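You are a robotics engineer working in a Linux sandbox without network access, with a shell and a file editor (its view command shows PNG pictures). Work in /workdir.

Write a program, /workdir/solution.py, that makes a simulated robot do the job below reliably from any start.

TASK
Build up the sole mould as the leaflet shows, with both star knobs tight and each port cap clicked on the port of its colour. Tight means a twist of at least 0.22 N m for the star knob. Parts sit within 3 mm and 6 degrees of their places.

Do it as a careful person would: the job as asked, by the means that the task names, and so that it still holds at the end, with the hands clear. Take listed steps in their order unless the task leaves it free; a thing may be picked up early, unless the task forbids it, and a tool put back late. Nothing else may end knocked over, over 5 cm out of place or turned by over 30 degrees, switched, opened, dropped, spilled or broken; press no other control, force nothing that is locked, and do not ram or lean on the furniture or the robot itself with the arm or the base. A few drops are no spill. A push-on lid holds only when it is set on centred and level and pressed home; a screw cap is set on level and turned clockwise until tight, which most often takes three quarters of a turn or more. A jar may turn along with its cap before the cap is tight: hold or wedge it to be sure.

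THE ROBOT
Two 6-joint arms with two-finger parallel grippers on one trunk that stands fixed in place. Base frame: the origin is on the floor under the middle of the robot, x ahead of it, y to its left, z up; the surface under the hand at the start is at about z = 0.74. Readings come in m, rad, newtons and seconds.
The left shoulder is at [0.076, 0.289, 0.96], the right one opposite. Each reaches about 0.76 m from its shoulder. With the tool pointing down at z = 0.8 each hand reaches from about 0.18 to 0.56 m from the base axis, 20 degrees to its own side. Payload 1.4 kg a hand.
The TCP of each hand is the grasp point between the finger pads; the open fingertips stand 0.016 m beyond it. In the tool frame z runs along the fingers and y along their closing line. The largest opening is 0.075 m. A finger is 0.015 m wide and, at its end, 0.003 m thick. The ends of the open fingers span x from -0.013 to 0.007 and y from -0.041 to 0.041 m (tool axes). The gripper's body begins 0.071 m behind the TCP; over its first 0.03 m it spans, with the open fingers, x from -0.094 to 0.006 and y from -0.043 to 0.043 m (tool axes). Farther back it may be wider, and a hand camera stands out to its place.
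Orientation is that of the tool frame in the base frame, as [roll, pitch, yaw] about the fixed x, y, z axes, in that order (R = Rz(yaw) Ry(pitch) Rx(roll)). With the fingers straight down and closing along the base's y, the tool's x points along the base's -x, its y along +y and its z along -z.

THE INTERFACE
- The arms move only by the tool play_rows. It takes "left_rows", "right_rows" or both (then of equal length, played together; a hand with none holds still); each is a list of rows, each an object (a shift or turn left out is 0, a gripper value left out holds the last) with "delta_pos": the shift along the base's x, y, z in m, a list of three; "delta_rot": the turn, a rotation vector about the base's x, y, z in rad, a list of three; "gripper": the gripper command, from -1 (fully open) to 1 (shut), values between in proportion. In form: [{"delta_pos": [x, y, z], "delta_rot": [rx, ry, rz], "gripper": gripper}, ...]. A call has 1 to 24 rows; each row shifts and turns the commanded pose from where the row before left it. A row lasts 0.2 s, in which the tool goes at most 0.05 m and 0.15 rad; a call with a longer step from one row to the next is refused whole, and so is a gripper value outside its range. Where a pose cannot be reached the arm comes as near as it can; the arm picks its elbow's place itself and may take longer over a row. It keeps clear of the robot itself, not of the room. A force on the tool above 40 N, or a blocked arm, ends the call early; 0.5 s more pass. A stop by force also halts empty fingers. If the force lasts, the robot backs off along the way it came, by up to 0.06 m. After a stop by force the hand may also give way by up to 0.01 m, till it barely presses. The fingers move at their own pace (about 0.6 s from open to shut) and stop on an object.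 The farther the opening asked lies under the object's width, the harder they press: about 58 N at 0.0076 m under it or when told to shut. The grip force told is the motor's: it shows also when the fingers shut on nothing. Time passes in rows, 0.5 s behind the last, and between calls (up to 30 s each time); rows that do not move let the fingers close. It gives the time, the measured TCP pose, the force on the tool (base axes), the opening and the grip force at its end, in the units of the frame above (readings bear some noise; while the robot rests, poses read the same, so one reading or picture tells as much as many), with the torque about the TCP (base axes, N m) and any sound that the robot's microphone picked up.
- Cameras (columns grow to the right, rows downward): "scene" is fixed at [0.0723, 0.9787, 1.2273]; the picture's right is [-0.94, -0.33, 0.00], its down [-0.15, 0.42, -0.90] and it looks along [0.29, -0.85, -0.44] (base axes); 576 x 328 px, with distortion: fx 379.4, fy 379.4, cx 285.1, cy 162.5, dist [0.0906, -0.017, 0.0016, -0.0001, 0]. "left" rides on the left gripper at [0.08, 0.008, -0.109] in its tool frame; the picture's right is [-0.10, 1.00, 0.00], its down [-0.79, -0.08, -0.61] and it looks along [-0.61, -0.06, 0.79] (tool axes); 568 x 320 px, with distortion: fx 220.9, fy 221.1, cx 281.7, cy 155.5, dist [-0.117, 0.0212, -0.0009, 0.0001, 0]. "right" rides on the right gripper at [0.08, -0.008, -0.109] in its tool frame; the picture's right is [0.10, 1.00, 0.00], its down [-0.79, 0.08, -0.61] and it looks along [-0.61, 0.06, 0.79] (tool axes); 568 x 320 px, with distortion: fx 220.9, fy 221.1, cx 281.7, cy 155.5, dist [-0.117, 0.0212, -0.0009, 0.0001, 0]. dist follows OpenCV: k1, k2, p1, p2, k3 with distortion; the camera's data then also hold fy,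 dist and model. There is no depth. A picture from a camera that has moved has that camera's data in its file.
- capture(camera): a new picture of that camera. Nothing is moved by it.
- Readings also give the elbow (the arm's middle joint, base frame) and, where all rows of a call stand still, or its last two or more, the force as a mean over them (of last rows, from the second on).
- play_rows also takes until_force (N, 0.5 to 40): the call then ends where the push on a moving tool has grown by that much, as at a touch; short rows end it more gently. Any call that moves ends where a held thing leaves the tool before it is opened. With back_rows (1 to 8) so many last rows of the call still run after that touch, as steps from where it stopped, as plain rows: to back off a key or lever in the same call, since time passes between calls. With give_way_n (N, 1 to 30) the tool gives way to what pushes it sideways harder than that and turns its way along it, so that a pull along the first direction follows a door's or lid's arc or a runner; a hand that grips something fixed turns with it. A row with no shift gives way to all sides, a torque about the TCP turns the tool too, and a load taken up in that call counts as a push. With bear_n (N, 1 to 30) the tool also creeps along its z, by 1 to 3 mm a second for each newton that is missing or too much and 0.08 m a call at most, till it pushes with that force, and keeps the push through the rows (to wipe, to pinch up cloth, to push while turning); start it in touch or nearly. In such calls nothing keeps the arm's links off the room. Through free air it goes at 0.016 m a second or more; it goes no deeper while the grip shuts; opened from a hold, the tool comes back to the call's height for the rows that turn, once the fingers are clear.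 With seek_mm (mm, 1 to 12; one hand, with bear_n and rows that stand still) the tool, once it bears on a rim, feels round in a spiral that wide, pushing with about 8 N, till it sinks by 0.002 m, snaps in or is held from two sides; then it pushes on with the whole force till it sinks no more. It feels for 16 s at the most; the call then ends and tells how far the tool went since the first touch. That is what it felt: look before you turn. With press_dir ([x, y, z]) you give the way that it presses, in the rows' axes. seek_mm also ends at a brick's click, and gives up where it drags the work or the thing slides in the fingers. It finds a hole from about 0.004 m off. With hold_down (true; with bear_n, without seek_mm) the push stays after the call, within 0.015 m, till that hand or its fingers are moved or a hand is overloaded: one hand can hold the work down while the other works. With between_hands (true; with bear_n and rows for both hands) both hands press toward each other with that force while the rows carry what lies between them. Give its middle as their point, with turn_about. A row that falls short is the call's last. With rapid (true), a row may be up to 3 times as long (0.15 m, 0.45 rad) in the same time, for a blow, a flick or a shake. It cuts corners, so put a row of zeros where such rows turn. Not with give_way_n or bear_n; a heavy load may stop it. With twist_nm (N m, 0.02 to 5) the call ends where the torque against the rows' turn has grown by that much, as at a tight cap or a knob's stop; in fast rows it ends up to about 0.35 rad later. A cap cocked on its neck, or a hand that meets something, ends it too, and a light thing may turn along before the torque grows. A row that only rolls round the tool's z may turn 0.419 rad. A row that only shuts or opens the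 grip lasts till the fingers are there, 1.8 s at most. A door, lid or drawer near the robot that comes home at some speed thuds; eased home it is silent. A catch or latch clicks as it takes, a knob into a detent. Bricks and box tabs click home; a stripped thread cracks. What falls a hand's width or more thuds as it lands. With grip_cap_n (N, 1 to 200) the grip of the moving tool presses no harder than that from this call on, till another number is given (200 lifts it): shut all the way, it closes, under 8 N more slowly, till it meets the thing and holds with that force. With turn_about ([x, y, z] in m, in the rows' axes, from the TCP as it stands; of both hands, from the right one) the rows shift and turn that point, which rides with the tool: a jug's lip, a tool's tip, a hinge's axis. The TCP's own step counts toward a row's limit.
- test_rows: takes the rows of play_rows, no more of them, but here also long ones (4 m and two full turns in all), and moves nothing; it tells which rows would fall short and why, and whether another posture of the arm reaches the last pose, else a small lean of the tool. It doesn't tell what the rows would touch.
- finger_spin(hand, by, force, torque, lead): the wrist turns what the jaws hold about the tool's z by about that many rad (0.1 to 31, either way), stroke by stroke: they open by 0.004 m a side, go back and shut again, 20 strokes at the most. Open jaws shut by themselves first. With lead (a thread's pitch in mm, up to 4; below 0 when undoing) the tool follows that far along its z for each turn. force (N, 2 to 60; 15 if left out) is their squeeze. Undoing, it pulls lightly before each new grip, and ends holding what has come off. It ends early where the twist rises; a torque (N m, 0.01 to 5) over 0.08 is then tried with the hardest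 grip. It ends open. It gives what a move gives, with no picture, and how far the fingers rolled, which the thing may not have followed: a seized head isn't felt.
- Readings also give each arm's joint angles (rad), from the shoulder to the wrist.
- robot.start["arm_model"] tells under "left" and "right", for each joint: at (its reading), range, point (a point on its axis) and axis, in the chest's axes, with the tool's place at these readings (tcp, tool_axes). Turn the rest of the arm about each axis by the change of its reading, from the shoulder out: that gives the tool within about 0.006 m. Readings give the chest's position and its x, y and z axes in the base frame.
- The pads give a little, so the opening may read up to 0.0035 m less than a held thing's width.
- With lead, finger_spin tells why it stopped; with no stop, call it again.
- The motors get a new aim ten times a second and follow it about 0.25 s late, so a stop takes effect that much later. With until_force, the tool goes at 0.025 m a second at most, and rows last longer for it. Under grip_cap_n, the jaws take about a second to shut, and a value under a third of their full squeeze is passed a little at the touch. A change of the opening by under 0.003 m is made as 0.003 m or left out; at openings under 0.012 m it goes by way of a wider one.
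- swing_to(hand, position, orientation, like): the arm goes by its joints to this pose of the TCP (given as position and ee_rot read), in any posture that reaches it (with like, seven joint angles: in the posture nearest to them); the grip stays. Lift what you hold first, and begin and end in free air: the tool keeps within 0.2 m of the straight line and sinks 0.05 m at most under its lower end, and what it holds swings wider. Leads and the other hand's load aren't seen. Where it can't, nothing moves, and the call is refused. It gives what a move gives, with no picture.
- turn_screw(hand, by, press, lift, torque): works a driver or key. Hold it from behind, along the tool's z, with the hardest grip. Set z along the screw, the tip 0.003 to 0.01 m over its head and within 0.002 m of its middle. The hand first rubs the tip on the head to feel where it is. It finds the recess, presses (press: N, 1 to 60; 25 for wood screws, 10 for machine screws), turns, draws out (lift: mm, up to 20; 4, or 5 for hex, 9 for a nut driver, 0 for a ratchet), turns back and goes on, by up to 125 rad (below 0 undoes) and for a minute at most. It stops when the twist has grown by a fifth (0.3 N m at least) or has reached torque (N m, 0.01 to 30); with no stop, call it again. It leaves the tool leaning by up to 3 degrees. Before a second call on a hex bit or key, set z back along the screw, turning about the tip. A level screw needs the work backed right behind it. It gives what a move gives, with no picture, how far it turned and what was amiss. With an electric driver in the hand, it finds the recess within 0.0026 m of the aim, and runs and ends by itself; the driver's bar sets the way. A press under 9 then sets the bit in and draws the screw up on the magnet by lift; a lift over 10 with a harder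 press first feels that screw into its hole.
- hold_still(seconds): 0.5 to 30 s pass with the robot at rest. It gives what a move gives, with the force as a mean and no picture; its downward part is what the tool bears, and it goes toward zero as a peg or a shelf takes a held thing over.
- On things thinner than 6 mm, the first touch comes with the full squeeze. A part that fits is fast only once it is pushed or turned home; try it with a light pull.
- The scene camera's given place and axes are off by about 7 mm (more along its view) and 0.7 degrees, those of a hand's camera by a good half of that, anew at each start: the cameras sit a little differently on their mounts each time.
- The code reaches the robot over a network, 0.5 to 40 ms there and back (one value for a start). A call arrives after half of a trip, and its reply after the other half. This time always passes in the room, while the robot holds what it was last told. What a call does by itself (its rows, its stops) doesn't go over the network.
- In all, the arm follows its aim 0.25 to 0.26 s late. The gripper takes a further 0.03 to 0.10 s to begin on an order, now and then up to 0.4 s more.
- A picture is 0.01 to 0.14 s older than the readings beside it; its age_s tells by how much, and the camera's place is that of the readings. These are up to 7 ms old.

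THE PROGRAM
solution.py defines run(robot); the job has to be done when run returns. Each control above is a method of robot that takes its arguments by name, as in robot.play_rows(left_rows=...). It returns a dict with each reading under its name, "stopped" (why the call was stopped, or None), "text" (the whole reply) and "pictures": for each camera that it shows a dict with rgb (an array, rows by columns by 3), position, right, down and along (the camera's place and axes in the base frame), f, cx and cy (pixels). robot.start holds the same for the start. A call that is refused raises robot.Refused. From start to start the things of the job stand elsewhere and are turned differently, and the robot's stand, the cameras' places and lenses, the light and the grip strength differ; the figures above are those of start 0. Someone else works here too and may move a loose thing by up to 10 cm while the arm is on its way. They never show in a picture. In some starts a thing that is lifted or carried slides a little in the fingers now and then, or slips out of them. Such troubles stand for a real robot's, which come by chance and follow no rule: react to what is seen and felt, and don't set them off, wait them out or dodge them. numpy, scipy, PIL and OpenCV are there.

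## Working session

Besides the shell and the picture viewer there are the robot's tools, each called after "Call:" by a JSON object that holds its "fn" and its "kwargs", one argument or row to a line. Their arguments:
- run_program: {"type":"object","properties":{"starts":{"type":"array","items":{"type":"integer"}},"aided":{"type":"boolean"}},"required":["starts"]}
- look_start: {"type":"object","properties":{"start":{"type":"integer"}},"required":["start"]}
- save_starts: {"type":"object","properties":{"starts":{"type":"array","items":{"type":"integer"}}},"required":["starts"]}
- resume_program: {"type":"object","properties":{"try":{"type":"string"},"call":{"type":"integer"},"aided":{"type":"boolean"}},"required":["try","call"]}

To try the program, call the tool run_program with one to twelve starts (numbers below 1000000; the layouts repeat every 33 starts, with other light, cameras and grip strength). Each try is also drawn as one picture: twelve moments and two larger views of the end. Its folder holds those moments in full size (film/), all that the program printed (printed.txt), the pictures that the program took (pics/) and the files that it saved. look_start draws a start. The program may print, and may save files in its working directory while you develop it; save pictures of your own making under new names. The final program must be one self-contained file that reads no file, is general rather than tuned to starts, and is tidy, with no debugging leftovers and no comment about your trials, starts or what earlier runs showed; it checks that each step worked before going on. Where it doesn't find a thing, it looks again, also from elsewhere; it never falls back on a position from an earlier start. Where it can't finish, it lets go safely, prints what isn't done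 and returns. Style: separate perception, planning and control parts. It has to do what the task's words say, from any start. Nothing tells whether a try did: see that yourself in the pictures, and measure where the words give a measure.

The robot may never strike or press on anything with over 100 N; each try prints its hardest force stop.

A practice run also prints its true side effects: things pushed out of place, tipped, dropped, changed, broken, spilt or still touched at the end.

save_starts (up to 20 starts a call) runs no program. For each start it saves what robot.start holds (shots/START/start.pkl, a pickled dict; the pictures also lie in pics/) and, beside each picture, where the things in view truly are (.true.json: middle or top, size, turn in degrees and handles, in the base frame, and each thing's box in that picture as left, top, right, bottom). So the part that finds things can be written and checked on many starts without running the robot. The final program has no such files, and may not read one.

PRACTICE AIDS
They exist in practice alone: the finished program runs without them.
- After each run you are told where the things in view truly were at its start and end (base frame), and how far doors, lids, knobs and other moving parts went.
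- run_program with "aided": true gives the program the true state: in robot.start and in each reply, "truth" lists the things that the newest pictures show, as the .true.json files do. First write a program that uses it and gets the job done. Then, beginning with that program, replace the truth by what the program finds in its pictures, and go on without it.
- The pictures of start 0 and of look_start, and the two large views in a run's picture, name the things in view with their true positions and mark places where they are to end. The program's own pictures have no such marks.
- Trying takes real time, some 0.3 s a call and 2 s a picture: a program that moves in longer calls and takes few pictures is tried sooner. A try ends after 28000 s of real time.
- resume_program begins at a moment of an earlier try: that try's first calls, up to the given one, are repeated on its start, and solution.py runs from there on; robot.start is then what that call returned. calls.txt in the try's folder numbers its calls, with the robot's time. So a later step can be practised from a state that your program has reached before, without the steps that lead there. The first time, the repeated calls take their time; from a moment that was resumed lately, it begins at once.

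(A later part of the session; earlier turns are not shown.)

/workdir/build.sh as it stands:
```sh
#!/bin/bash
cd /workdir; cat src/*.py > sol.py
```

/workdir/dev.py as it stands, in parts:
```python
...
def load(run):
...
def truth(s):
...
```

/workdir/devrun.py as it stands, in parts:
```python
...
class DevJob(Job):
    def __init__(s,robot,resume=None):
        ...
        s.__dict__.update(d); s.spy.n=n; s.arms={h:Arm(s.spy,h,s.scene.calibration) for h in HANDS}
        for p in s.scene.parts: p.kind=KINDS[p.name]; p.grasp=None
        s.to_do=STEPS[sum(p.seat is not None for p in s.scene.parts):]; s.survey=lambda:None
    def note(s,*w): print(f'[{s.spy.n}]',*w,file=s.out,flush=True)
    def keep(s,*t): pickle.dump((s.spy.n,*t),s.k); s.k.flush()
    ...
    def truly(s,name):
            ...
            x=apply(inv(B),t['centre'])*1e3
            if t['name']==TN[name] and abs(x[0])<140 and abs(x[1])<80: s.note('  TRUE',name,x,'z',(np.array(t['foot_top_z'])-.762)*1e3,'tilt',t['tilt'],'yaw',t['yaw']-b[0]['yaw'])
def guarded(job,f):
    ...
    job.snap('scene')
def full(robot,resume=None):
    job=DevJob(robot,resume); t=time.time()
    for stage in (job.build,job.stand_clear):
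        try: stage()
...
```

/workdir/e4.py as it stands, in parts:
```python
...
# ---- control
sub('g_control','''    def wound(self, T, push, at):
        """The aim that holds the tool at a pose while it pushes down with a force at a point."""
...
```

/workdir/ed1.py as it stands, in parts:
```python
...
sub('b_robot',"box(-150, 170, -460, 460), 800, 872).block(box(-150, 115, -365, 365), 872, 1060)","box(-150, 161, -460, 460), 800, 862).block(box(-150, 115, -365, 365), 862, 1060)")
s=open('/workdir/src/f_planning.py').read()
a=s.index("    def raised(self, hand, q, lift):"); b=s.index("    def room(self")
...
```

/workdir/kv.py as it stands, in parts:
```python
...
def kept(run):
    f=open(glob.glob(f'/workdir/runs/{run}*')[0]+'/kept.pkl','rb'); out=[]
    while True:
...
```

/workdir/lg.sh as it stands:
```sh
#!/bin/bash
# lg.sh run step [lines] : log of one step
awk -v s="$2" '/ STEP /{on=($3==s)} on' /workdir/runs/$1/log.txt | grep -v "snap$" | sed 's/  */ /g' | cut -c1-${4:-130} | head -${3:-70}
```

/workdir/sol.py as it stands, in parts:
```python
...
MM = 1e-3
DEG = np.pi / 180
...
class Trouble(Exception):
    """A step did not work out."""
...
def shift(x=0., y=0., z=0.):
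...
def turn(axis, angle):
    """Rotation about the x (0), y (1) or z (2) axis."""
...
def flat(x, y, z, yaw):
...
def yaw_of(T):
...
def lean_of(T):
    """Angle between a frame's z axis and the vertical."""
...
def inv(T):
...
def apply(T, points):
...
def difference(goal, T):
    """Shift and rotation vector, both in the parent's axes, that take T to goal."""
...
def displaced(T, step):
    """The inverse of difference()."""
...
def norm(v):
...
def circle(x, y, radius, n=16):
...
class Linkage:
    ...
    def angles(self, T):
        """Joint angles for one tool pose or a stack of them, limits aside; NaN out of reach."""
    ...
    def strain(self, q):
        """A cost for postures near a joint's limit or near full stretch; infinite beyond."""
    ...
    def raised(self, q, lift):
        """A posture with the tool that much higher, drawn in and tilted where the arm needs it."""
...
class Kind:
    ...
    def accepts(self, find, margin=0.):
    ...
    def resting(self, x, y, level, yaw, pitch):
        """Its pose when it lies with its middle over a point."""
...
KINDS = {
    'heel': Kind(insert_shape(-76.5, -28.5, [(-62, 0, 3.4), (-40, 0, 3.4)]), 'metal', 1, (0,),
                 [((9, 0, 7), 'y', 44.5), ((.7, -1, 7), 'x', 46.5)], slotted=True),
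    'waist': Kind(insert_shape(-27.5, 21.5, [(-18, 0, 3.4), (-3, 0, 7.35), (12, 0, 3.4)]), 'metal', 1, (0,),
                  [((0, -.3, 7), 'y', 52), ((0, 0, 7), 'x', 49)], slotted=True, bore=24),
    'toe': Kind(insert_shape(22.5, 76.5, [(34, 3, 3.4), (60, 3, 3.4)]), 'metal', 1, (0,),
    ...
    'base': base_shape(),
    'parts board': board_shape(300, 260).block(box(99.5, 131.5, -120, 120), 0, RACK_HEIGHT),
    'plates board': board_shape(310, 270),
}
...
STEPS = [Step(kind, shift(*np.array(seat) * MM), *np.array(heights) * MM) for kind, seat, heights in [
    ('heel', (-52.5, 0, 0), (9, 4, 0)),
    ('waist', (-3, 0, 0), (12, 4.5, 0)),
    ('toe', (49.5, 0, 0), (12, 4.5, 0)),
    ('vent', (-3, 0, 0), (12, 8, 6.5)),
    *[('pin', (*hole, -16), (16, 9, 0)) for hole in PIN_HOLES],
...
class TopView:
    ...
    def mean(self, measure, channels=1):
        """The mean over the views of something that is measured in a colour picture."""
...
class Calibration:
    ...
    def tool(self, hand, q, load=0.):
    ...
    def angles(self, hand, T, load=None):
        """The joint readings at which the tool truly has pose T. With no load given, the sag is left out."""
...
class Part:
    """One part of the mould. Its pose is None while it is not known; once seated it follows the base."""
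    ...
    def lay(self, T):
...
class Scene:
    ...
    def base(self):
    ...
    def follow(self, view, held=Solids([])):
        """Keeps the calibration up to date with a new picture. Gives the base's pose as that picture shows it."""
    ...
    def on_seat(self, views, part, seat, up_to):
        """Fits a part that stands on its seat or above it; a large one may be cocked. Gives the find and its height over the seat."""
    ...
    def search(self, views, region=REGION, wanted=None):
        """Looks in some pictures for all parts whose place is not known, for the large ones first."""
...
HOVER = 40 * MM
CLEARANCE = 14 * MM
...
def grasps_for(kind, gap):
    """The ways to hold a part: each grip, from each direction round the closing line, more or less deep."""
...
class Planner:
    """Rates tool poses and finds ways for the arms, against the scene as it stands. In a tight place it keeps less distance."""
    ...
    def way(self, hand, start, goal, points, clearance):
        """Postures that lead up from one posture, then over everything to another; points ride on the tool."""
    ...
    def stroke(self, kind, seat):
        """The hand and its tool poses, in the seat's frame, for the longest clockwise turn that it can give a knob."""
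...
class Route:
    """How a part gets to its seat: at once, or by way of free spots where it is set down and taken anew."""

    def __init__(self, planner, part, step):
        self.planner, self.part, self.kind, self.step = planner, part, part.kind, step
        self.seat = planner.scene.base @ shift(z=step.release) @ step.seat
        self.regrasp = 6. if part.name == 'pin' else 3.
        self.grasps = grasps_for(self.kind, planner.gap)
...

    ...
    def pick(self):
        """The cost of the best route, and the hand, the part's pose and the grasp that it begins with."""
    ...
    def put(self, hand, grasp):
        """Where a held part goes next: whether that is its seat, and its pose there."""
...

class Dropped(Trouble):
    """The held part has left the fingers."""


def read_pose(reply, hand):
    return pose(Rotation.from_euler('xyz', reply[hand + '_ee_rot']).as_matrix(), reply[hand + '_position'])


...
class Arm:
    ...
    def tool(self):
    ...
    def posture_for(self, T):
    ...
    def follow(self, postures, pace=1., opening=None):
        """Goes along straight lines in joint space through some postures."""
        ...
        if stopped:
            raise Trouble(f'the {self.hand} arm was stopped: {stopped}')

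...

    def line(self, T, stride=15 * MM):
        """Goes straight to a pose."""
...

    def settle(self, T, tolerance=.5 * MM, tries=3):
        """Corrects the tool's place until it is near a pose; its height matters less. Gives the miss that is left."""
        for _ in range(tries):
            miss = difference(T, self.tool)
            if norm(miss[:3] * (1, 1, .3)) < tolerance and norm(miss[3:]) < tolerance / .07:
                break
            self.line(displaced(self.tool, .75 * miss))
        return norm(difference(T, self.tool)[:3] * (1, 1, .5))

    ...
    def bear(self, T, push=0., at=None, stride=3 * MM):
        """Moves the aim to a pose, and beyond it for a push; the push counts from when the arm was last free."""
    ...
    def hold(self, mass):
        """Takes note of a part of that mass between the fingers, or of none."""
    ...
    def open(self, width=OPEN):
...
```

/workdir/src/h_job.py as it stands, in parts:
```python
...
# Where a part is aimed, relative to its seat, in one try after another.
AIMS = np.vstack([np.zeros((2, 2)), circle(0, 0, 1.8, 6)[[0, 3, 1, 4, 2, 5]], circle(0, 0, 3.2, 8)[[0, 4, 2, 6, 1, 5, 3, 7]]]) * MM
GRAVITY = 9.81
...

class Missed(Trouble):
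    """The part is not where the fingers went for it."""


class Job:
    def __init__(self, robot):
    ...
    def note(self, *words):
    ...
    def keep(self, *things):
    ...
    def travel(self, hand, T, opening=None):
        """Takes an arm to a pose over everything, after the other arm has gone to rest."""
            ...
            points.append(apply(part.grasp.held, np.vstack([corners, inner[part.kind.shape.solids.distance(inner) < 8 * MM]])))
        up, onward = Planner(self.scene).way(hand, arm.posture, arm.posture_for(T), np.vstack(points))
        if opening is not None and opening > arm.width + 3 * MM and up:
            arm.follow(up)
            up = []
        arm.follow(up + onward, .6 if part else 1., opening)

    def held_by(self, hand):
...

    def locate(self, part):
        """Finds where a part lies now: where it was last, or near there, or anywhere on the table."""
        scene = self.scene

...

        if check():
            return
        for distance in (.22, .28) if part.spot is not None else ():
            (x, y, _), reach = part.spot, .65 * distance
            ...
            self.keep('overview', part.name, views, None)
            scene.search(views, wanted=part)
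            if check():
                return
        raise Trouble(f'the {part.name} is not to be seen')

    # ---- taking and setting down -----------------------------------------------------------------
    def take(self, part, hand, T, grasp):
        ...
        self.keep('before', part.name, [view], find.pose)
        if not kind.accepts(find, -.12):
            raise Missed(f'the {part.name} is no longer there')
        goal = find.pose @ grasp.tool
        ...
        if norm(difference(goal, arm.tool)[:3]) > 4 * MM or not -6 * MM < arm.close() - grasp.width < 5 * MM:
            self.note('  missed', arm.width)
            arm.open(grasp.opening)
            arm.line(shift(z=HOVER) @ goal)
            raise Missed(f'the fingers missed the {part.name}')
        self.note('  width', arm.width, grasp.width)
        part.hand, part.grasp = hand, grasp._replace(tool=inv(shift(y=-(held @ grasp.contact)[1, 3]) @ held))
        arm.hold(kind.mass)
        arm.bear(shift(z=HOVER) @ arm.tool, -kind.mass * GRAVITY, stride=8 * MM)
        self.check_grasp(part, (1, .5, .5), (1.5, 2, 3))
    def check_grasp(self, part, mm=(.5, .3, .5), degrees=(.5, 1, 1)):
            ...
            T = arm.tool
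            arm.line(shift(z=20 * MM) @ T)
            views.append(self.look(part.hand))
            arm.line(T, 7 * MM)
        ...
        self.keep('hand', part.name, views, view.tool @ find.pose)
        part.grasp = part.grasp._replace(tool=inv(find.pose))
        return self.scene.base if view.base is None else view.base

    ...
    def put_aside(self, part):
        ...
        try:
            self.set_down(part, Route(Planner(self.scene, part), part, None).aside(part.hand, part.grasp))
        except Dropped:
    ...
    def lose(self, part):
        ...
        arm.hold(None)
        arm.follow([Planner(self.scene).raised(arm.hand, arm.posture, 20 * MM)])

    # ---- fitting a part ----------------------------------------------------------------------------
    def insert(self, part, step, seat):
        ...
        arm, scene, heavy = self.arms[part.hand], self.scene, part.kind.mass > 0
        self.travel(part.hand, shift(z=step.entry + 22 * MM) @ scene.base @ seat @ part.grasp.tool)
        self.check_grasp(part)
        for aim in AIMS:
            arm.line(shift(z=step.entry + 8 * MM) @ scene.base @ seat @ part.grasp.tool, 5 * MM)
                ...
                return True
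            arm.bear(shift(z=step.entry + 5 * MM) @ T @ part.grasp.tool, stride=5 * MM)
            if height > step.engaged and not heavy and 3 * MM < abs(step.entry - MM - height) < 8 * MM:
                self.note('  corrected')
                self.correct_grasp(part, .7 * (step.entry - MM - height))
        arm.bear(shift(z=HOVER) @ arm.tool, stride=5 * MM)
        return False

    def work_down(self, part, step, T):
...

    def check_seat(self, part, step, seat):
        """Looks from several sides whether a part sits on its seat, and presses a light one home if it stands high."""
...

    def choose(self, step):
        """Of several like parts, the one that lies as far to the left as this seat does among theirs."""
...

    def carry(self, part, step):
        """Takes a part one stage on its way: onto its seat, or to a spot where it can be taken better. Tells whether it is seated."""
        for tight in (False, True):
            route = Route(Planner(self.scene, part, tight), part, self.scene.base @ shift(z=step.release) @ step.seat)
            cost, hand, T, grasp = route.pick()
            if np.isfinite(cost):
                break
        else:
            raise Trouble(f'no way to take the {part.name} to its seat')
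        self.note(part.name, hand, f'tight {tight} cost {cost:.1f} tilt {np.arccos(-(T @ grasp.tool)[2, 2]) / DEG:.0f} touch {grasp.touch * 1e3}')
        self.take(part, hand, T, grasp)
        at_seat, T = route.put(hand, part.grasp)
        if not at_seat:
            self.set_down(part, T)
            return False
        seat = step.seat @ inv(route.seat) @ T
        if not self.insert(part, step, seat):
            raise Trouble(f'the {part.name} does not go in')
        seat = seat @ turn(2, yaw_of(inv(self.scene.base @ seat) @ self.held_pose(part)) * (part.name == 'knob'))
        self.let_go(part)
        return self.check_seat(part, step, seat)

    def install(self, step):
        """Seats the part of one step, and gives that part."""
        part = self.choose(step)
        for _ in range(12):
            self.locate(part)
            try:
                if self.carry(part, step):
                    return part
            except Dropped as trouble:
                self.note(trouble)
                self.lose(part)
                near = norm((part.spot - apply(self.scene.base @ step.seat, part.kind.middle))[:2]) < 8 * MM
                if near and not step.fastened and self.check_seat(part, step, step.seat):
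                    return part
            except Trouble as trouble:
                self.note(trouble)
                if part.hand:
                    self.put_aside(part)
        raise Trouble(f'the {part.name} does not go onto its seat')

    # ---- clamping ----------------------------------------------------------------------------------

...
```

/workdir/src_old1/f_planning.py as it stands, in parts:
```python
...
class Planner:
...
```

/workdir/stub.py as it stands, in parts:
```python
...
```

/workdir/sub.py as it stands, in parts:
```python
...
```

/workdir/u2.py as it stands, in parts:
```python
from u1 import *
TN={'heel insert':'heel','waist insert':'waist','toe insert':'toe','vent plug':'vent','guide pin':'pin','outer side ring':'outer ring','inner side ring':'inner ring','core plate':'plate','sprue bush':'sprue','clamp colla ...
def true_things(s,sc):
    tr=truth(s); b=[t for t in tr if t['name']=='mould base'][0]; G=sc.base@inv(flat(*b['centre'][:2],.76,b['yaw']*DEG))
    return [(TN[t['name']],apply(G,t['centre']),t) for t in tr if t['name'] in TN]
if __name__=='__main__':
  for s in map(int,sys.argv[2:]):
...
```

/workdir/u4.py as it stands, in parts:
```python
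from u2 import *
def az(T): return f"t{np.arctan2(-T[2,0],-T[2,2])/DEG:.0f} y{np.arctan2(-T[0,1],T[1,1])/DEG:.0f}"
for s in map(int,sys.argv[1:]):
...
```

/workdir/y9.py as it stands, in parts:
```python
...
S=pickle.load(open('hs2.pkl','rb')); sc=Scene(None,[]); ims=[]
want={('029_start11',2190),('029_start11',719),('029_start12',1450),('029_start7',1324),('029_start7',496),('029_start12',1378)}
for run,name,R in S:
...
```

```bash
cd /workdir && cat > ed5.py <<'E'
from sub import sub
sub('f_planning',"        self.seat = planner.scene.base @ shift(z=step.release) @ step.seat\n","        self.seat = step and planner.scene.base @ shift(z=step.release) @ step.seat\n")
sub('f_planning',"    def __init__(self, planner, part, step):","    def __init__(self, planner, part, step=None):")
# control
sub('g_control','''class Dropped(Trouble):
    """The held part has left the fingers."""
''','''class Dropped(Trouble):
    """The held part has left the fingers."""


class Blocked(Trouble):
    """A move through free air was stopped."""
''')
sub('g_control',"            raise Trouble(f'the {self.hand} arm was stopped: {stopped}')","            raise Blocked(f'the {self.hand} arm was stopped: {stopped}')")
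sub('g_control','''    def line(self, T, stride=15 * MM):''','''    def lift(self, height):
        self.follow([self.linkage.raised(self.posture, height)], .3)

    def line(self, T, stride=15 * MM):''')
sub('g_control','''        for _ in range(tries):
            miss = difference(T, self.tool)
            if norm(miss[:3] * (1, 1, .3)) < tolerance and norm(miss[3:]) < tolerance / .07:
                break
            self.line(displaced(self.tool, .75 * miss))
''','''        before = np.inf
        for _ in range(tries):
            miss = difference(T, self.tool)
            if norm(miss[:3] * (1, 1, .3)) < tolerance and norm(miss[3:]) < tolerance / .07 or norm(miss[:3]) > max(4 * MM, .8 * before):
                break
            self.line(displaced(self.tool, .75 * miss))
            before = norm(miss[:3])
''')
# job
sub('h_job',"AIMS = np.vstack([np.zeros((2, 2)), circle(0, 0, 1.8, 6)[[0, 3, 1, 4, 2, 5]], circle(0, 0, 3.2, 8)[[0, 4, 2, 6, 1, 5, 3, 7]]]) * MM",
 "AIMS = np.vstack([np.zeros((2, 2)), circle(0, 0, 1.8, 6)[[0, 3, 1, 4, 2, 5]], circle(0, 0, 3.4, 2)]) * MM")
sub('h_job','''        up, onward = Planner(self.scene).way(hand, arm.posture, arm.posture_for(T), np.vstack(points))
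        if opening is not None and opening > arm.width + 3 * MM and up:
            arm.follow(up)
            up = []
        arm.follow(up + onward, .6 if part else 1., opening)
''','''        for clearance in (CLEARANCE, 4 * CLEARANCE):
            up, onward = Planner(self.scene).way(hand, arm.posture, arm.posture_for(T), np.vstack(points), clearance)
            try:
                if opening is not None and opening > arm.width + 3 * MM and up:
                    arm.follow(up)
                    up = []
                return arm.follow(up + onward, .6 if part or clearance > CLEARANCE else 1., opening)
            except Blocked as trouble:
                self.note(trouble)
                if clearance > CLEARANCE:
                    raise
''')
sub('h_job','''    def locate(self, part):
        """Finds where a part lies now: where it was last, or near there, or anywhere on the table."""
''','''    def locate(self, part, step):
        """Finds where a part is now: where it was last, on its seat, near its last place, or anywhere on the table."""
''')
sub('h_job','''        if check():
            return
        for distance in (.22, .28) if''','''        by_seat = part.spot is not None and norm((part.spot - apply(scene.base @ step.seat, part.kind.middle))[:2]) < 15 * MM
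        if by_seat and step.kind != 'knob':
            height = self.view_seat(part, step, step.seat)
            if height is not None:
                return step.fastened or self.check_seat(part, step, step.seat, height)
        if check():
            return
        for distance in (.22, .28) if''')
sub('h_job','''            scene.search(views, wanted=part)
            if check():
                return
''','''            scene.search(views, wanted=part)
            if check():
                return
            scene.voids.clear()
''')
sub('h_job',"        if not kind.accepts(find, -.12):\n","        if not kind.accepts(find, -.12) and find.share < .75:\n")
sub('h_job','''            self.note('  missed', arm.width)
''','''            self.note('  missed', arm.width)
            self.scene.mishaps.append(goal)
            self.scene.voids += [apply(find.pose, kind.middle)] * (arm.width < 3 * MM)
''')
sub('h_job',"        arm.hold(kind.mass)\n","        part.down = -arm.tool[2, :3]\n        arm.hold(kind.mass)\n")
sub('h_job',"            arm.line(shift(z=20 * MM) @ T)\n","            arm.lift(20 * MM)\n")
sub('h_job',"        part.grasp = part.grasp._replace(tool=inv(find.pose))\n","        part.grasp, part.down = part.grasp._replace(tool=inv(find.pose)), -view.tool[2, :3]\n")
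sub('h_job',"Route(Planner(self.scene, part), part, None).aside","Route(Planner(self.scene, part), part).aside")
sub('h_job',"        arm.follow([Planner(self.scene).raised(arm.hand, arm.posture, 20 * MM)])\n","        arm.lift(20 * MM)\n")
sub('h_job','''        self.travel(part.hand, shift(z=step.entry + 22 * MM) @ scene.base @ seat @ part.grasp.tool)
        self.check_grasp(part)
''','''        self.travel(part.hand, shift(z=step.hover) @ scene.base @ seat @ part.grasp.tool)
        self.check_grasp(part)
        entered = 0
''')
sub('h_job','''            arm.bear(shift(z=step.entry + 5 * MM) @ T @ part.grasp.tool, stride=5 * MM)
''','''            arm.bear(shift(z=step.entry + 5 * MM) @ T @ part.grasp.tool, stride=5 * MM)
            entered += height < step.engaged
            if entered > 2:
                break
''')
sub('h_job','''        arm.bear(shift(z=HOVER) @ arm.tool, stride=5 * MM)
        return False
''','''        arm.bear(shift(z=step.hover) @ scene.base @ seat @ part.grasp.tool, stride=5 * MM)
        scene.mishaps.append(scene.base @ seat @ part.grasp.tool)
        return False
''')
s=open('/workdir/src/h_job.py').read()
a=s.index("    def check_seat("); b=s.index("    def choose(")
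s=s[:a]+'''    def view_seat(self, part, step, seat):
        """Looks from several sides for a part on or over its seat. Gives its height there, or None."""
        kind, scene = part.kind, self.scene
        part.lay(shift(z=step.entry) @ scene.base @ seat)
        views = [self.look(self.working)]
        for count, least in zip((1, 2), (.4, .25) if kind.paint == 'steel' else (.6, .45)):
            views = self.close_views(apply(scene.base @ seat, kind.middle), count, max(.175, 2 * kind.radius), views)
            find, height = scene.on_seat(views, part, seat, step.entry + 4 * MM)
            self.note('  on seat', len(views), f'{find.share:.2f} paint {find.paint:.2f} ends {find.ends:.1f} height {height * 1e3:.1f}')
            self.keep('seated', part.name, views, find.pose)
            if find.share > least and height < step.play:
                break
        if find.share < (least if height < step.play else .45) or find.ends < -.7:
            return None
        part.lay(find.pose)
        return height

    def check_seat(self, part, step, seat, height):
        """Takes a part that was seen at some height over its seat for seated, if need be after pressing it home."""
        for _ in range(0 if part.kind.mass else 2):
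            if height is not None and height > step.play:
                self.press(part, seat, height)
                height = self.view_seat(part, step, seat)
        if height is not None and height < step.play:
            part.seat = shift(z=step.entry * (part.name == 'knob')) @ seat

'''+s[b:]
a=s.index("    def carry("); b=s.index("    # ---- clamping")
s=s[:a]+'''    def carry(self, part, step):
        """Takes a part one stage on its way: onto its seat, or to a spot where it can be taken better."""
        for tight in (False, True):
            route = Route(Planner(self.scene, part, tight), part, step)
            cost, hand, T, grasp = route.pick()
            if np.isfinite(cost):
                break
        else:
            raise Trouble(f'no way to take the {part.name} to its seat')
        self.note(part.name, hand, f'tight {tight} cost {cost:.1f} tilt {np.arccos(-(T @ grasp.tool)[2, 2]) / DEG:.0f} touch {grasp.touch * 1e3}')
        self.take(part, hand, T, grasp)
        at_seat, T = route.put(hand, part.grasp)
        if not at_seat:
            return self.set_down(part, T)
        seat = step.seat @ inv(route.seat) @ T
        if not self.insert(part, step, seat):
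            raise Trouble(f'the {part.name} does not go in')
        seat = seat @ turn(2, yaw_of(inv(self.scene.base @ seat) @ self.held_pose(part)) * (part.name == 'knob'))
        self.let_go(part)
        self.check_seat(part, step, seat, self.view_seat(part, step, seat))

    def install(self, step):
        """Seats the part of one step, and gives that part."""
        part, self.scene.mishaps, self.scene.voids = self.choose(step), [], []
        for _ in range(12):
            try:
                self.locate(part, step)
                if part.seat is None:
                    self.carry(part, step)
            except Lost:
                raise
            except Dropped as trouble:
                self.note(trouble)
                self.lose(part)
            except Trouble as trouble:
                self.note(trouble)
                if part.hand:
                    self.put_aside(part)
            if part.seat is not None:
                return part
        raise Trouble(f'the {part.name} does not go onto its seat')

'''+s[b:]
open('/workdir/src/h_job.py','w').write(s)
sub('h_job',"        raise Trouble(f'the {part.name} is not to be seen')","        raise Lost(f'the {part.name} is not to be seen')")
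sub('h_job','''class Missed(Trouble):
    """The part is not where the fingers went for it."""
''','''class Lost(Trouble):
    """A part is nowhere to be seen."""
''')
s=open('/workdir/src/h_job.py').read().replace('raise Missed(','raise Trouble(')
open('/workdir/src/h_job.py','w').write(s)
sub('h_job',"""            if height is not None:
                return step.fastened or self.check_seat(part, step, step.seat, height)
""","""            if height is not None:
                if not step.fastened:
                    self.check_seat(part, step, step.seat, height)
                return
""")
E
python ed5.py; ./build.sh; grep -h "on seat" runs/029*/log.txt | awk '{print $(NF-2)}' | sort -n | uniq -c | head -8
cat > rt.py <<'E'
"""offline routes: rt.py LAYOUT… (from the true places) """
from kv import *
from u2 import TN
def az(T): return f"t{np.arctan2(-T[2,0],-T[2,2])/DEG:.0f}"
def snapscene(run,n=None):
    d=glob.glob(f'/workdir/runs/{run}')[0]
    f=f'{d}/snap{n}.pkl' if n else sorted(glob.glob(d+'/snap*.pkl'),key=lambda f:int(f.split('snap')[1][:-4]))[0]
    sc=pickle.load(open(f,'rb'))['scene']; sc.mishaps=[]; sc.voids=[]
    for p in sc.parts: p.kind=KINDS[p.name]; p.grasp=None
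    return sc
def truescene(s):
    sc=snapscene('029_start7'); cal=sc.calibration; cal.values=cal.values*0; tr=[]
    for t in truth(s):
        if not any(u['name']==t['name'] and norm(np.subtract(u['centre'],t['centre']))<.008 for u in tr): tr.append(t)
    b=[t for t in tr if t['name']=='mould base'][0]; cal.marks['base']=flat(*b['centre'][:2],.762,b['yaw']*DEG)
    pins=sorted([t['centre'] for t in tr if t['name']=='guide pin'],key=lambda c:c[1]); d=np.subtract(pins[-1],pins[0]); yaw=np.arctan2(d[1],d[0])-np.pi/2
    cal.marks['parts board']=flat(*np.mean(pins,0)[:2],.748,yaw)@shift(-.115,-.037)
    pl=[t for t in tr if t['name']=='core plate'][0]; cal.marks['plates board']=flat(*pl['centre'][:2],.748,(pl['yaw']+90)*DEG)@shift(-.085,0)
    sc.parts=[Part(st.kind) for st in STEPS]; sc.leaflet=None
    for t in tr:
        if t['name'] in TN:
            p=[p for p in sc.parts if p.name==TN[t['name']] and p.pose is None][0]; k=p.kind
            pitch=min(k.rests,key=lambda a:abs(a-t['tilt']*DEG))
            p.lay(k.resting(*t['centre'][:2],t['foot_top_z'][0]+(.002 if pitch==0 and t['tilt']>4 else 0),t['yaw']*DEG,pitch))
    return sc
def choose(sc,step):
    parts=[p for p in sc.parts if p.name==step.kind and p.seat is None]
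    seats=sorted([s for s in STEPS if s.kind==step.kind][-len(parts):],key=lambda s:(sc.base@s.seat)[1,3])
    parts.sort(key=lambda p:0 if p.spot is None else p.spot[1])
    return next(p for p,o in zip(parts,seats) if o is step)
def routes(sc,verbose=False):
    out=[]; legs=0; miss=[]
    for st in STEPS:
        p=choose(sc,st); line=''; t=time.time(); first=None; sp=p.spot; ln=None if p.pose is None else round(lean_of(p.pose)/DEG)
        if p.pose is None: miss.append(st.kind); p.seat=st.seat; continue
        try:
            for leg in range(4):
                for tight in (False,True):
                    r=Route(Planner(sc,p,tight),p,st); r.total,h,T,g=r.pick()
                    if np.isfinite(r.total): break
                seat,P=r.put(h,g); first=first or r.total; legs+=not seat
                line+=f" | {'T'*tight}{h[0]} {r.total:.1f} d{g.touch[2]*1e3:.0f} {az(T@g.tool)} -> {'SEAT' if seat else (P[:2,3]*1e3).round()} {az(P@g.tool)}"
                if seat: break
                pit=min((0,90,180),key=lambda a:abs(a*DEG-lean_of(P))); m=apply(P,p.kind.middle)
                p.lay(p.kind.resting(m[0],m[1],apply(P,p.kind.corners)[:,2].min(),np.arctan2(-P[1,2],-P[0,2]) if pit==90 else yaw_of(P),pit*DEG))
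        except Trouble as e: line+=' TROUBLE '+str(e); first=99
        p.seat=shift(z=st.entry*(st.kind=='knob'))@st.seat
        if st.kind=='knob':
            try:
                h,tools=Planner(sc,p).stroke(p.kind,sc.base@p.seat)
                if len(tools)<18: out.append(f'stroke {len(tools)}')
            except Trouble as e: out.append(str(e))
        if verbose or first>8: out.append(f'{st.kind} {(sp*1e3).round()} lean {ln} {time.time()-t:.0f}s'+line)
    return [f'regrasps {legs} unseen {miss}']+out
if __name__=='__main__':
    for a in sys.argv[1:]:
        if a=='v': continue
        sc=truescene(int(a)) if a.isdigit() else snapscene(a)
        print(a,(sc.base[:2,3]*1e3).round(),round(yaw_of(sc.base)/DEG),'\n   '.join(routes(sc,'v' in sys.argv)),flush=True)
E
(OMP_NUM_THREADS=1 python rt.py $(seq 0 16) > v/r1.txt 2>&1 &  OMP_NUM_THREADS=1 python rt.py $(seq 17 32) > v/r2.txt 2>&1; wait); cat v/r1.txt v/r2.txt | cut -c1-200
```

```text
    114 0.0
      1 0.1
      3 1.1
      1 1.2
      1 1.3
      3 1.4
      3 1.6
      1 1.7
0 [417. 159.] 19 regrasps 3 unseen ['knob', 'red cap', 'blue cap']
1 [457. 255.] 89 regrasps 3 unseen ['knob', 'red cap', 'blue cap']
2 [373. 157.] -28 regrasps 1 unseen ['knob', 'red cap', 'blue cap']
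   heel [241. -47. 746.] lean 0 3s TROUBLE no place to put the heel
3 [466. 255.] -90 regrasps 2 unseen ['knob', 'red cap', 'blue cap']
4 [346. 306.] -92 regrasps 0 unseen ['outer ring', 'red cap', 'blue cap']
5 [484. 154.] -87 regrasps 3 unseen ['knob', 'red cap', 'blue cap']
6 [521. 215.] -152 regrasps 3 unseen ['knob', 'red cap', 'blue cap']
   sprue [ 574. -193.  755.] lean 90 8s | r 9.7 d11 t15 -> [390.   6.] t0 | l 5.7 d13 t52 -> SEAT t-38
   stroke 15
7 [357. 145.] -143 regrasps 0 unseen ['knob', 'red cap', 'blue cap']
8 [448. 143.] 13 regrasps 3 unseen ['knob', 'red cap', 'blue cap']
9 [446. 311.] 161 regrasps 2 unseen ['knob', 'red cap', 'blue cap']
10 [409. 149.] -179 regrasps 3 unseen ['knob', 'red cap', 'blue cap']
11 [357. 182.] -9 regrasps 1 unseen ['knob', 'red cap', 'blue cap']
   heel [274.  37. 748.] lean 0 3s TROUBLE no place to put the heel
12 [461. 255.] -158 regrasps 2 unseen ['sprue', 'red cap', 'blue cap']
13 [384. 210.] 179 regrasps 3 unseen ['knob', 'red cap', 'blue cap']
14 [397. 203.] 41 regrasps 2 unseen ['knob', 'red cap', 'blue cap']
15 [421.  70.] -164 regrasps 2 unseen ['knob', 'red cap', 'blue cap']
   sprue [ 622. -251.  747.] lean 90 6s | r 9.9 d11 t30 -> [416. -80.] t0 | r 5.7 d13 t52 -> SEAT t-38
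16 [350. 120.] -10 regrasps 0 unseen ['knob', 'red cap', 'blue cap']
17 [535. 150.] -90 regrasps 8 unseen ['knob', 'red cap', 'blue cap']
   pin [615. -92. 777.] lean 0 2s | r 8.3 d3 t30 -> [360. -30.] t30 | l 0.0 d3 t0 -> SEAT t0
   inner ring [479. 425. 760.] lean 0 7s | Tl inf d3 t-30 -> [310. 104.] t-30 | Tl inf d3 t-30 -> [310. 104.] t-30 | Tl inf d3 t-30 -> [310. 104.] t-30 | Tl inf d3 t-30 -> [310. 104.] t-30
   sprue [ 673. -241.  750.] lean 90 8s | r 10.6 d8 t45 -> [360.  46.] t0 | l 5.7 d13 t52 -> SEAT t-38
   knob [553.   1. 753.] lean 90 6s | r 11.8 d11 t-27 -> [391. -34.] t-27 | l 6.3 d13 t-45 -> SEAT t45
18 [373. 103.] 86 regrasps 1 unseen ['knob', 'red cap', 'blue cap']
19 [493. 103.] -81 regrasps 3 unseen ['knob', 'red cap', 'blue cap']
   stroke 15
20 [500. 147.] -165 regrasps 2 unseen ['knob', 'red cap', 'blue cap']
   heel [367. -16. 748.] lean 0 2s | l 8.4 d13 t23 -> SEAT t23
   pin [ 615. -134.  777.] lean 0 1s | r 8.3 d3 t52 -> SEAT t52
21 [486. 244.] -92 regrasps 1 unseen ['knob', 'red cap', 'blue cap']
22 [430. 140.] 17 regrasps 3 unseen ['knob', 'red cap', 'blue cap']
23 [427. 120.] 2 regrasps 5 unseen ['knob', 'red cap', 'blue cap']
   heel [240. -97. 747.] lean 0 3s TROUBLE no place to put the heel
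   vent [371. -40. 747.] lean 180 9s | l 14.5 d13 t-30 -> [303.  -5.] t38 | l 7.8 d13 t-30 -> [356. -10.] t38 | l 1.0 d13 t0 -> SEAT t0
24 [431. 313.] 172 regrasps 3 unseen ['knob', 'red cap', 'blue cap']
25 [535. 100.] -90 regrasps 8 unseen ['knob', 'red cap', 'blue cap']
   heel [417. -66. 747.] lean 0 3s TROUBLE no place to put the heel
   pin [ 615. -100.  777.] lean 0 2s | l 8.6 d8 t52 -> SEAT t52
   inner ring [470. 429. 760.] lean 0 8s | Tl inf d3 t-30 -> [310. 124.] t-30 | Tl inf d3 t-30 -> [310. 124.] t-30 | Tl inf d3 t-30 -> [310. 124.] t-30 | Tl inf d3 t-30 -> [310. 124.] t-30
   stroke 16
26 [437. 218.] -165 regrasps 6 unseen ['knob', 'red cap', 'blue cap']
   sprue [ 649. -135.  751.] lean 180 7s | r 12.6 d11 t45 -> [355. -69.] t-37 | l 5.7 d13 t52 -> SEAT t-38
   knob [486.  53. 752.] lean 90 5s | l 10.2 d8 t12 -> [361.   6.] t12 | l 6.8 d8 t-38 -> SEAT t52
27 [485. 100.] -90 regrasps 2 unseen ['knob', 'red cap', 'blue cap']
28 [462. 253.] -165 regrasps 4 unseen ['knob', 'red cap', 'blue cap']
   stroke 17
29 [331. 153.] 38 regrasps 2 unseen ['knob', 'red cap', 'blue cap']
   collar [350. -16. 743.] lean 0 2s | Tr 8.9 d13 t0 -> [330. -40.] t0 | l 0.7 d13 t0 -> SEAT t0
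30 [477. 181.] 159 regrasps 3 unseen ['knob', 'red cap', 'blue cap']
   stroke 13
31 [510. 329.] 170 regrasps 2 unseen ['knob', 'red cap', 'blue cap']
   heel [340.  92. 747.] lean 0 3s TROUBLE no place to put the heel
   collar [665. -25. 744.] lean 0 2s TROUBLE no place to put the collar
32 [424. 156.] -95 regrasps 2 unseen ['knob', 'red cap', 'blue cap']
```

```bash
cd /workdir && cat > y10.py <<'E'
from rt import *
for s in (17,25,19,5,27,20,6,31):
    sc=truescene(s)
    for k in (8,9,10):
        st=STEPS[k]; kind=KINDS[st.kind]; best=[]
        for h in HANDS:
            L=sc.calibration.linkages[h]
            for g in grasps_for(kind,GAP):
                Q=np.array([L.angles(shift(z=z)@sc.base@st.seat@g.tool) for z in (0,st.entry+3*MM,st.entry+8*MM,st.hover)])
                lo=L.LOW.copy(); lo[2]=0
                if np.isfinite(Q[:2]).all() and ((Q[:2]>lo)&(Q[:2]<L.HIGH)).all(): best.append((np.nan_to_num(Q[2,2]),h,az(sc.base@st.seat@g.tool),g.touch*1e3,Q[:,2]/DEG,Q[2]/DEG))
        best.sort(key=lambda b:-b[0])
        if best[0][0]<1.0:
            for b in best[:6:2]: print(s,st.kind,*b[1:])
E
python y10.py; cat qv.py; ./lg.sh 029_start20 9 40
```

```text
17 inner ring left t-30 [0. 0. 8.] [47.4 44.  43.4 41.3] [ -2.8  67.   43.4  68.   30.  -93.2]
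17 inner ring left t-30 [ 0.  0. 11.] [47.2 43.6 43.  40.8] [ -2.6  66.9  43.   68.6  30.  -93. ]
17 inner ring left t-30 [ 0.  0. 13.] [47.1 43.4 42.7 40.5] [ -2.5  66.9  42.7  69.   30.  -92.9]
25 inner ring left t-30 [0. 0. 8.] [46.8 43.4 42.7 40.7] [ -8.3  67.4  42.7  65.1  29.7 -99.5]
25 inner ring left t-30 [ 0.  0. 11.] [46.8 43.1 42.5 40.3] [ -8.1  67.2  42.5  65.7  29.7 -99.3]
25 inner ring left t45 [0. 0. 3.] [47.7 42.7 41.9 39.2] [-12.3  65.4  41.9  60.7  43.7  72.9]
from kv import *
K=kept(sys.argv[1])
for n,tag,name,V,T in K:
    if str(n) in sys.argv[2:] and tag!='truth':
        print(n,tag,T[:3,3]*1e3)
        for v in V: print('  ',v.hand,v.reading/DEG,v.tool[:3,3]*1e3, 'tilt',np.arccos(-v.tool[2,2]).round(2)/DEG//1)
sc=scene(sys.argv[1]); print({h:sc.calibration.values[sc.calibration.columns(h)][:6]/DEG for h in HANDS})
[602] STEP 9 inner ring t 735.0
[609] inspect inner ring ['0.93', '0.94'] paint 0.84 ends 0.0 lean 0 [-0.9 0.7 0.1]
[609] inner ring left tight False cost 0.8 tilt 0 touch [ 0. 0. 11.]
[613] before 0.91 paint 0.94 [-0.2 1.9 -0.1 0.2 0. 0.1]
[618] at grasp [ 0.6 0.4 0.5 0.3 -0. -0.2]
[619] width 0.0296 0.03
[622] in hand 1 0.93 p0.95 e0.0 [ 1. -0.2 0.3 0.5 -0.1 0.2] base None
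[622] true-est (tool axes) [ 1.8 -1.1 0.1] tilt 0 est 0.4
[631] waited 6
[632] in hand 1 0.94 p0.88 e0.0 [-0.4 0.3 0.4 0.1 -3. 1.6] base None
[632] true-est (tool axes) [9.7 7.1 1.2] tilt 9 est 9.6
[632] out of reach for the left arm
[636] in hand 1 0.94 p0.90 e0.0 [-0.2 -0. 0.5 0.2 -0.4 0.1] base [0.4 0.3 0.2]
[636] true-est (tool axes) [-1. 1.1 -0.9] tilt 4 est 5.3
[638] lower 0 N [-1.6 -0.4 1. -0.1 0.1 0.1] 0.0
[639] lower 0 N [-0.9 -1.1 -0.8 0.1 -0. -0.1] -2.4
[640] lower 0 N [-0.9 -1. -0.7 0.1 -0. -0.1] -2.5
[650] inspect inner ring ['0.93', '0.93'] paint 0.93 ends 0.0 lean 0 [ 0.7 1.9 -0.1]
[650] inner ring left tight False cost 0.8 tilt 0 touch [ 0. 0. 11.]
[654] before 0.90 paint 0.94 [ 0.2 -0.4 -0.2 -0.1 -0. -0.3]
[658] at grasp [-0.2 0.4 0. 0.3 0. 0.2]
[659] width 0.0296 0.03
[662] in hand 1 0.83 p0.93 e0.0 [ 0.2 -0.2 -0.2 0.7 0.4 0.4] base [-0.2 -0.3 0.8]
[662] true-est (tool axes) [0. 0.5 0.4] tilt 0 est 1.3
[668] waited 4
[669] in hand 1 SLID 0.72 p0.83 e0.0 [-0.3 0.5 -0. -0. -2.7 1.1] base None
[669] true-est (tool axes) [12. 4.8 1.6] tilt 9 est 8.5
[673] waited 2
[674] in hand 1 0.92 p0.76 e0.0 [-0.1 -0. 0.6 -0.1 -0.4 0.3] base None
[674] true-est (tool axes) [11. 5.1 0.1] tilt 9 est 8.6
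[678] stuck over seat [13.8 1.6 5.3 -0.3 -3.8 1.8]
[678] out of reach for the left arm
[701] inspect inner ring [] None
[723] inspect inner ring [] None
[729] inspect inner ring [] None
[736] inspect inner ring [] None
[744] inspect inner ring ['0.25'] paint 0.88 ends 0.0 lean 8 [-3.4 9.5 7.4]
[850] waited 3
[851] inspect inner ring [] None
[859] inspect inner ring [] None
```

```bash
cd /workdir && cat > ed6.py <<'E'
from sub import sub
sub('b_robot',"LOW = np.array([-1.9, -1.1, .75, -1.5, -1.3, -2.02])","LOW = np.array([-1.9, -1.1, .58, -1.5, -1.3, -2.02])")
sub('b_robot',"    EASE = np.array([.3, .3, .35, .1, .3, .15])\n","    EASE = np.array([.3, .3, .5, .1, .3, .15])\n    STRAIN = np.array([1, 1, 6, 1, 1, 1])\n    BENT = .85      # the elbow's angle that leaves room for the arm's sag\n")
sub('b_robot',"cost = (np.maximum(1 - room / self.EASE, 0) ** 2).sum(-1)","cost = np.maximum(1 - room / self.EASE, 0) ** 2 @ self.STRAIN")
sub('b_robot',"min(q[2], self.LOW[2]) - 1e-6","min(q[2], self.BENT) - 1e-6")
sub('f_planning','''        for lift in (0, hover):
            ok = np.isfinite(cost)
            cost[ok] += linkage.strain(self.calibration.angles(hand, shift(z=lift) @ flat_tools[ok])) / 2
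''','''        ok = np.isfinite(cost)
        cost[ok] += np.maximum(*(linkage.strain(self.calibration.angles(hand, shift(z=lift) @ flat_tools[ok])) for lift in (0, hover)))
''')
E
python ed6.py; ./build.sh; sed -i 's/t\[.foot_top_z.\]\[0\]+(.002 if pitch==0 and t\[.tilt.\]>4 else 0)/max(t["foot_top_z"][0],.748*(pitch==0 and t["tilt"]>4))/' rt.py
(OMP_NUM_THREADS=1 python rt.py $(seq 0 16) > v/r1.txt 2>&1 &  OMP_NUM_THREADS=1 python rt.py $(seq 17 32) > v/r2.txt 2>&1; wait); cat v/r1.txt v/r2.txt | sed 's/unseen.*//' | cut -c1-200
```

```text
0 [417. 159.] 19 regrasps 3 
1 [457. 255.] 89 regrasps 3 
2 [373. 157.] -28 regrasps 2 
3 [466. 255.] -90 regrasps 2 
4 [346. 306.] -92 regrasps 0 
5 [484. 154.] -87 regrasps 4 
   stroke 17
6 [521. 215.] -152 regrasps 4 
   sprue [ 574. -193.  755.] lean 90 8s | r 9.9 d11 t30 -> [390.   6.] t0 | l 5.7 d13 t52 -> SEAT t-38
   stroke 14
7 [357. 145.] -143 regrasps 0 
8 [448. 143.] 13 regrasps 3 
9 [446. 311.] 161 regrasps 3 
10 [409. 149.] -179 regrasps 3 
11 [357. 182.] -9 regrasps 1 
12 [461. 255.] -158 regrasps 2 
   stroke 16
13 [384. 210.] 179 regrasps 4 
14 [397. 203.] 41 regrasps 2 
15 [421.  70.] -164 regrasps 2 
   sprue [ 622. -251.  747.] lean 90 7s | r 9.9 d11 t30 -> [350. -79.] t0 | r 5.7 d13 t52 -> SEAT t-38
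16 [350. 120.] -10 regrasps 0 
17 [535. 150.] -90 regrasps 5 
   pin [615. -92. 777.] lean 0 2s | r 8.4 d3 t38 -> [360. -30.] t38 | l 0.0 d3 t0 -> SEAT t0
   sprue [ 673. -241.  750.] lean 90 8s | r 10.6 d8 t45 -> [360.  46.] t0 | l 5.7 d13 t52 -> SEAT t-38
   knob [553.   1. 753.] lean 90 6s | r 12.7 d11 t-27 -> [391. -34.] t-27 | l 6.3 d13 t-45 -> SEAT t45
18 [373. 103.] 86 regrasps 1 
19 [493. 103.] -81 regrasps 4 
   stroke 14
20 [500. 147.] -165 regrasps 3 
   pin [ 615. -134.  777.] lean 0 2s | r 9.0 d11 t52 -> SEAT t52
21 [486. 244.] -92 regrasps 1 
22 [430. 140.] 17 regrasps 3 
23 [427. 120.] 2 regrasps 6 
   vent [371. -40. 747.] lean 180 9s | l 14.5 d13 t-30 -> [303.  -5.] t38 | l 7.8 d13 t-30 -> [356. -10.] t38 | l 1.0 d13 t0 -> SEAT t0
24 [431. 313.] 172 regrasps 3 
25 [535. 100.] -90 regrasps 5 
   pin [ 615. -100.  777.] lean 0 2s | r 9.2 d3 t38 -> [350.   0.] t38 | l 0.9 d3 t-15 -> SEAT t-15
   inner ring [470. 429. 760.] lean 0 1s | l 10.5 d13 t-22 -> SEAT t-22
   stroke 15
26 [437. 218.] -165 regrasps 6 
   sprue [ 649. -135.  751.] lean 180 8s | r 12.6 d11 t45 -> [355. -69.] t-37 | l 5.7 d13 t52 -> SEAT t-38
   knob [486.  53. 752.] lean 90 5s | l 10.3 d8 t12 -> [361.   6.] t12 | l 6.8 d8 t-38 -> SEAT t52
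27 [485. 100.] -90 regrasps 3 
28 [462. 253.] -165 regrasps 4 
29 [331. 153.] 38 regrasps 1 
30 [477. 181.] 159 regrasps 3 
   stroke 16
31 [510. 329.] 170 regrasps 4 
   collar [665. -25. 744.] lean 0 1s | r 17.2 d13 t45 -> [368.   0.] t30 | l 4.2 d13 t30 -> SEAT t30
32 [424. 156.] -95 regrasps 2 
```

```bash
cd /workdir && python - <<'E'
from sub import sub
sub('/workdir/devrun.py',"        for p in s.scene.parts: p.kind=KINDS[p.name]; p.grasp=None\n","        for p in s.scene.parts: p.kind=KINDS[p.name]; p.grasp=None\n        s.scene.mishaps=[]; s.scene.voids=[]\n")
sub('/workdir/devrun.py',"def full(robot,resume=None):\n    job=DevJob(robot,resume); t=time.time()\n","def full(robot,resume=None,steps=None):\n    job=DevJob(robot,resume); t=time.time()\n    if steps: job.to_do=job.to_do[:steps]\n")
E
cat > solution.py <<'E'
import sys; sys.path.insert(0,'/workdir')
from devrun import *
def run(robot): full(robot,('029_start16',97),1)
E
grep snap runs/029_start16/log.txt; python -m pyflakes sol.py 2>&1 | head
```

```text
[97] snap
python3.13: No module named pyflakes
```

Call:
{"fn": "resume_program", "kwargs": {
  "try": "runs/029_start16",
  "call": 97,
  "aided": true
}}

```text
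start 16: the program ran to its end; ended at 214 s after 109 calls; force stops 0; side effects: none; picture: runs/030_start16/film.png
truly, at the start (base frame, m): mould base middle [0.35, 0.12, 0.775], turned -10.0 degrees; outer side ring middle [0.228, 0.431, 0.76], turned 106.0 degrees; inner side ring middle [0.322, 0.398, 0.76], turned -89.0 degrees; core plate middle [0.429, 0.399, 0.774], turned -89.0 degrees; heel insert middle [0.193, -0.129, 0.754], turned 142.0 degrees; waist insert middle [0.25, -0.205, 0.754], turned -89.0 degrees; toe insert middle [0.251, -0.287, 0.754], turned -89.0 degrees; vent plug middle [0.322, -0.099, 0.755], turned -89.0 degrees; guide pin middle [0.452, -0.102, 0.777], turned -89.0 degrees; guide pin middle [0.452, -0.144, 0.777], turned -89.0 degrees; guide pin middle [0.453, -0.186, 0.777], turned -89.0 degrees; guide pin middle [0.453, -0.228, 0.777], turned -89.0 degrees; sprue bush middle [0.526, -0.24, 0.751], turned -128.0 degrees; clamp collar middle [0.298, -0.14, 0.752], turned 11.0 degrees; clamp collar middle [0.332, -0.215, 0.752], turned -53.0 degrees; star knob middle [0.385, -0.113, 0.76], turned -89.0 degrees
truly, at the end (base frame, m): mould base middle [0.35, 0.12, 0.775], turned -10.0 degrees; outer side ring middle [0.228, 0.431, 0.76], turned 106.0 degrees; inner side ring middle [0.322, 0.398, 0.76], turned -89.0 degrees; core plate middle [0.429, 0.399, 0.774], turned -89.0 degrees; heel insert middle [0.299, 0.129, 0.768], turned -10.0 degrees; waist insert middle [0.25, -0.205, 0.754], turned -89.0 degrees; toe insert middle [0.251, -0.287, 0.754], turned -89.0 degrees; vent plug middle [0.321, -0.099, 0.755], turned -89.0 degrees; guide pin middle [0.452, -0.102, 0.777], turned -89.0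 degrees; guide pin middle [0.452, -0.144, 0.777], turned -89.0 degrees; guide pin middle [0.453, -0.186, 0.777], turned -89.0 degrees; guide pin middle [0.453, -0.228, 0.777], turned -89.0 degrees; sprue bush middle [0.526, -0.24, 0.751], turned -128.0 degrees; clamp collar middle [0.298, -0.14, 0.752], turned 11.0 degrees; clamp collar middle [0.332, -0.215, 0.752], turned -53.0 degrees; star knob middle [0.385, -0.113, 0.76], turned -89.0 degrees
left 0
```

```bash
cd /workdir && cp stub.py solution.py && ./lg.sh 030_start16 0 30
```

```text
[97] STEP 0 heel t None
[104] inspect heel ['0.96', '0.96'] paint 0.93 ends 0.0 lean 0 [-0.2 0.1 -0.1]
[104] heel right tight False cost 7.8 tilt 15 touch [ 3. 0. 13.]
[107] before 0.73 paint 0.95 [ 0.2 -0.5 -0.1 0. 0. 0.1]
[110] at grasp [ 2.3 0.7 -110.6 0.4 0.2 -0.3]
[110] missed 0.062
[112] the fingers missed the heel
[121] inspect heel ['0.97', '0.97'] paint 0.97 ends 0.0 lean 0 [0.1 0.1 0. ]
[121] heel right tight False cost 10.3 tilt 15 touch [ 3. 0. 13.]
[124] before 0.74 paint 0.95 [-0.4 -0.2 -0.1 -0. 0. 0.1]
[127] at grasp [ 1.4 0.5 -111.3 -0.2 0.3 0.4]
[127] missed 0.062
[129] the fingers missed the heel
[137] inspect heel ['0.98', '0.98'] paint 0.97 ends 0.0 lean 0 [-0. -0.2 -0.1]
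[137] heel right tight False cost 12.0 tilt 23 touch [ 3. 0. 13.]
[140] before 1.00 paint 0.95 [ 0.4 -0.8 -0.3 0. -0. -0.1]
[145] at grasp [ 0.5 0.4 -1.2 0.3 -0.1 0.1]
[146] width 0.0458 0.0465
[149] in hand 1 0.88 p0.88 e0.0 [-0.1 -0. 0. -0.1 -0.7 1.3] base None
[149] true-est (tool axes) [ 0.3 -1.5 -1.3] tilt 1 est 1.8
[154] in hand 1 0.92 p0.95 e0.0 [-0.1 -0. -0. -0. 0.1 0. ] base [ 0.2 -0.3 0.3]
[154] true-est (tool axes) [ 0.3 -0.8 -0.4] tilt 1 est 0.4
[156] lower 0 N [ 0.8 1.1 -0.3 0.4 -0.1 -0.1] 0.3
[157] lower 0 N [ 0.4 2.1 -0.6 0.4 -0.2 -0.1] -1.2
[168] inspect heel ['0.84', '0.84'] paint 0.97 ends 0.0 lean 0 [ 0.6 -0.2 -0.2]
[168] heel left tight False cost 0.7 tilt 0 touch [ 0. 0. 13.]
[172] before 0.90 paint 0.95 [-0. -0.6 -0. -0. -0. -0.2]
[175] at grasp [ 0.6 -0.2 -0.8 0. 0. -0.1]
[176] width 0.0451 0.0445
[179] in hand 1 0.81 p0.95 e0.0 [-0.3 0.2 -0.6 -0.6 -1.1 0.7] base [0.5 0. 0.6]
```

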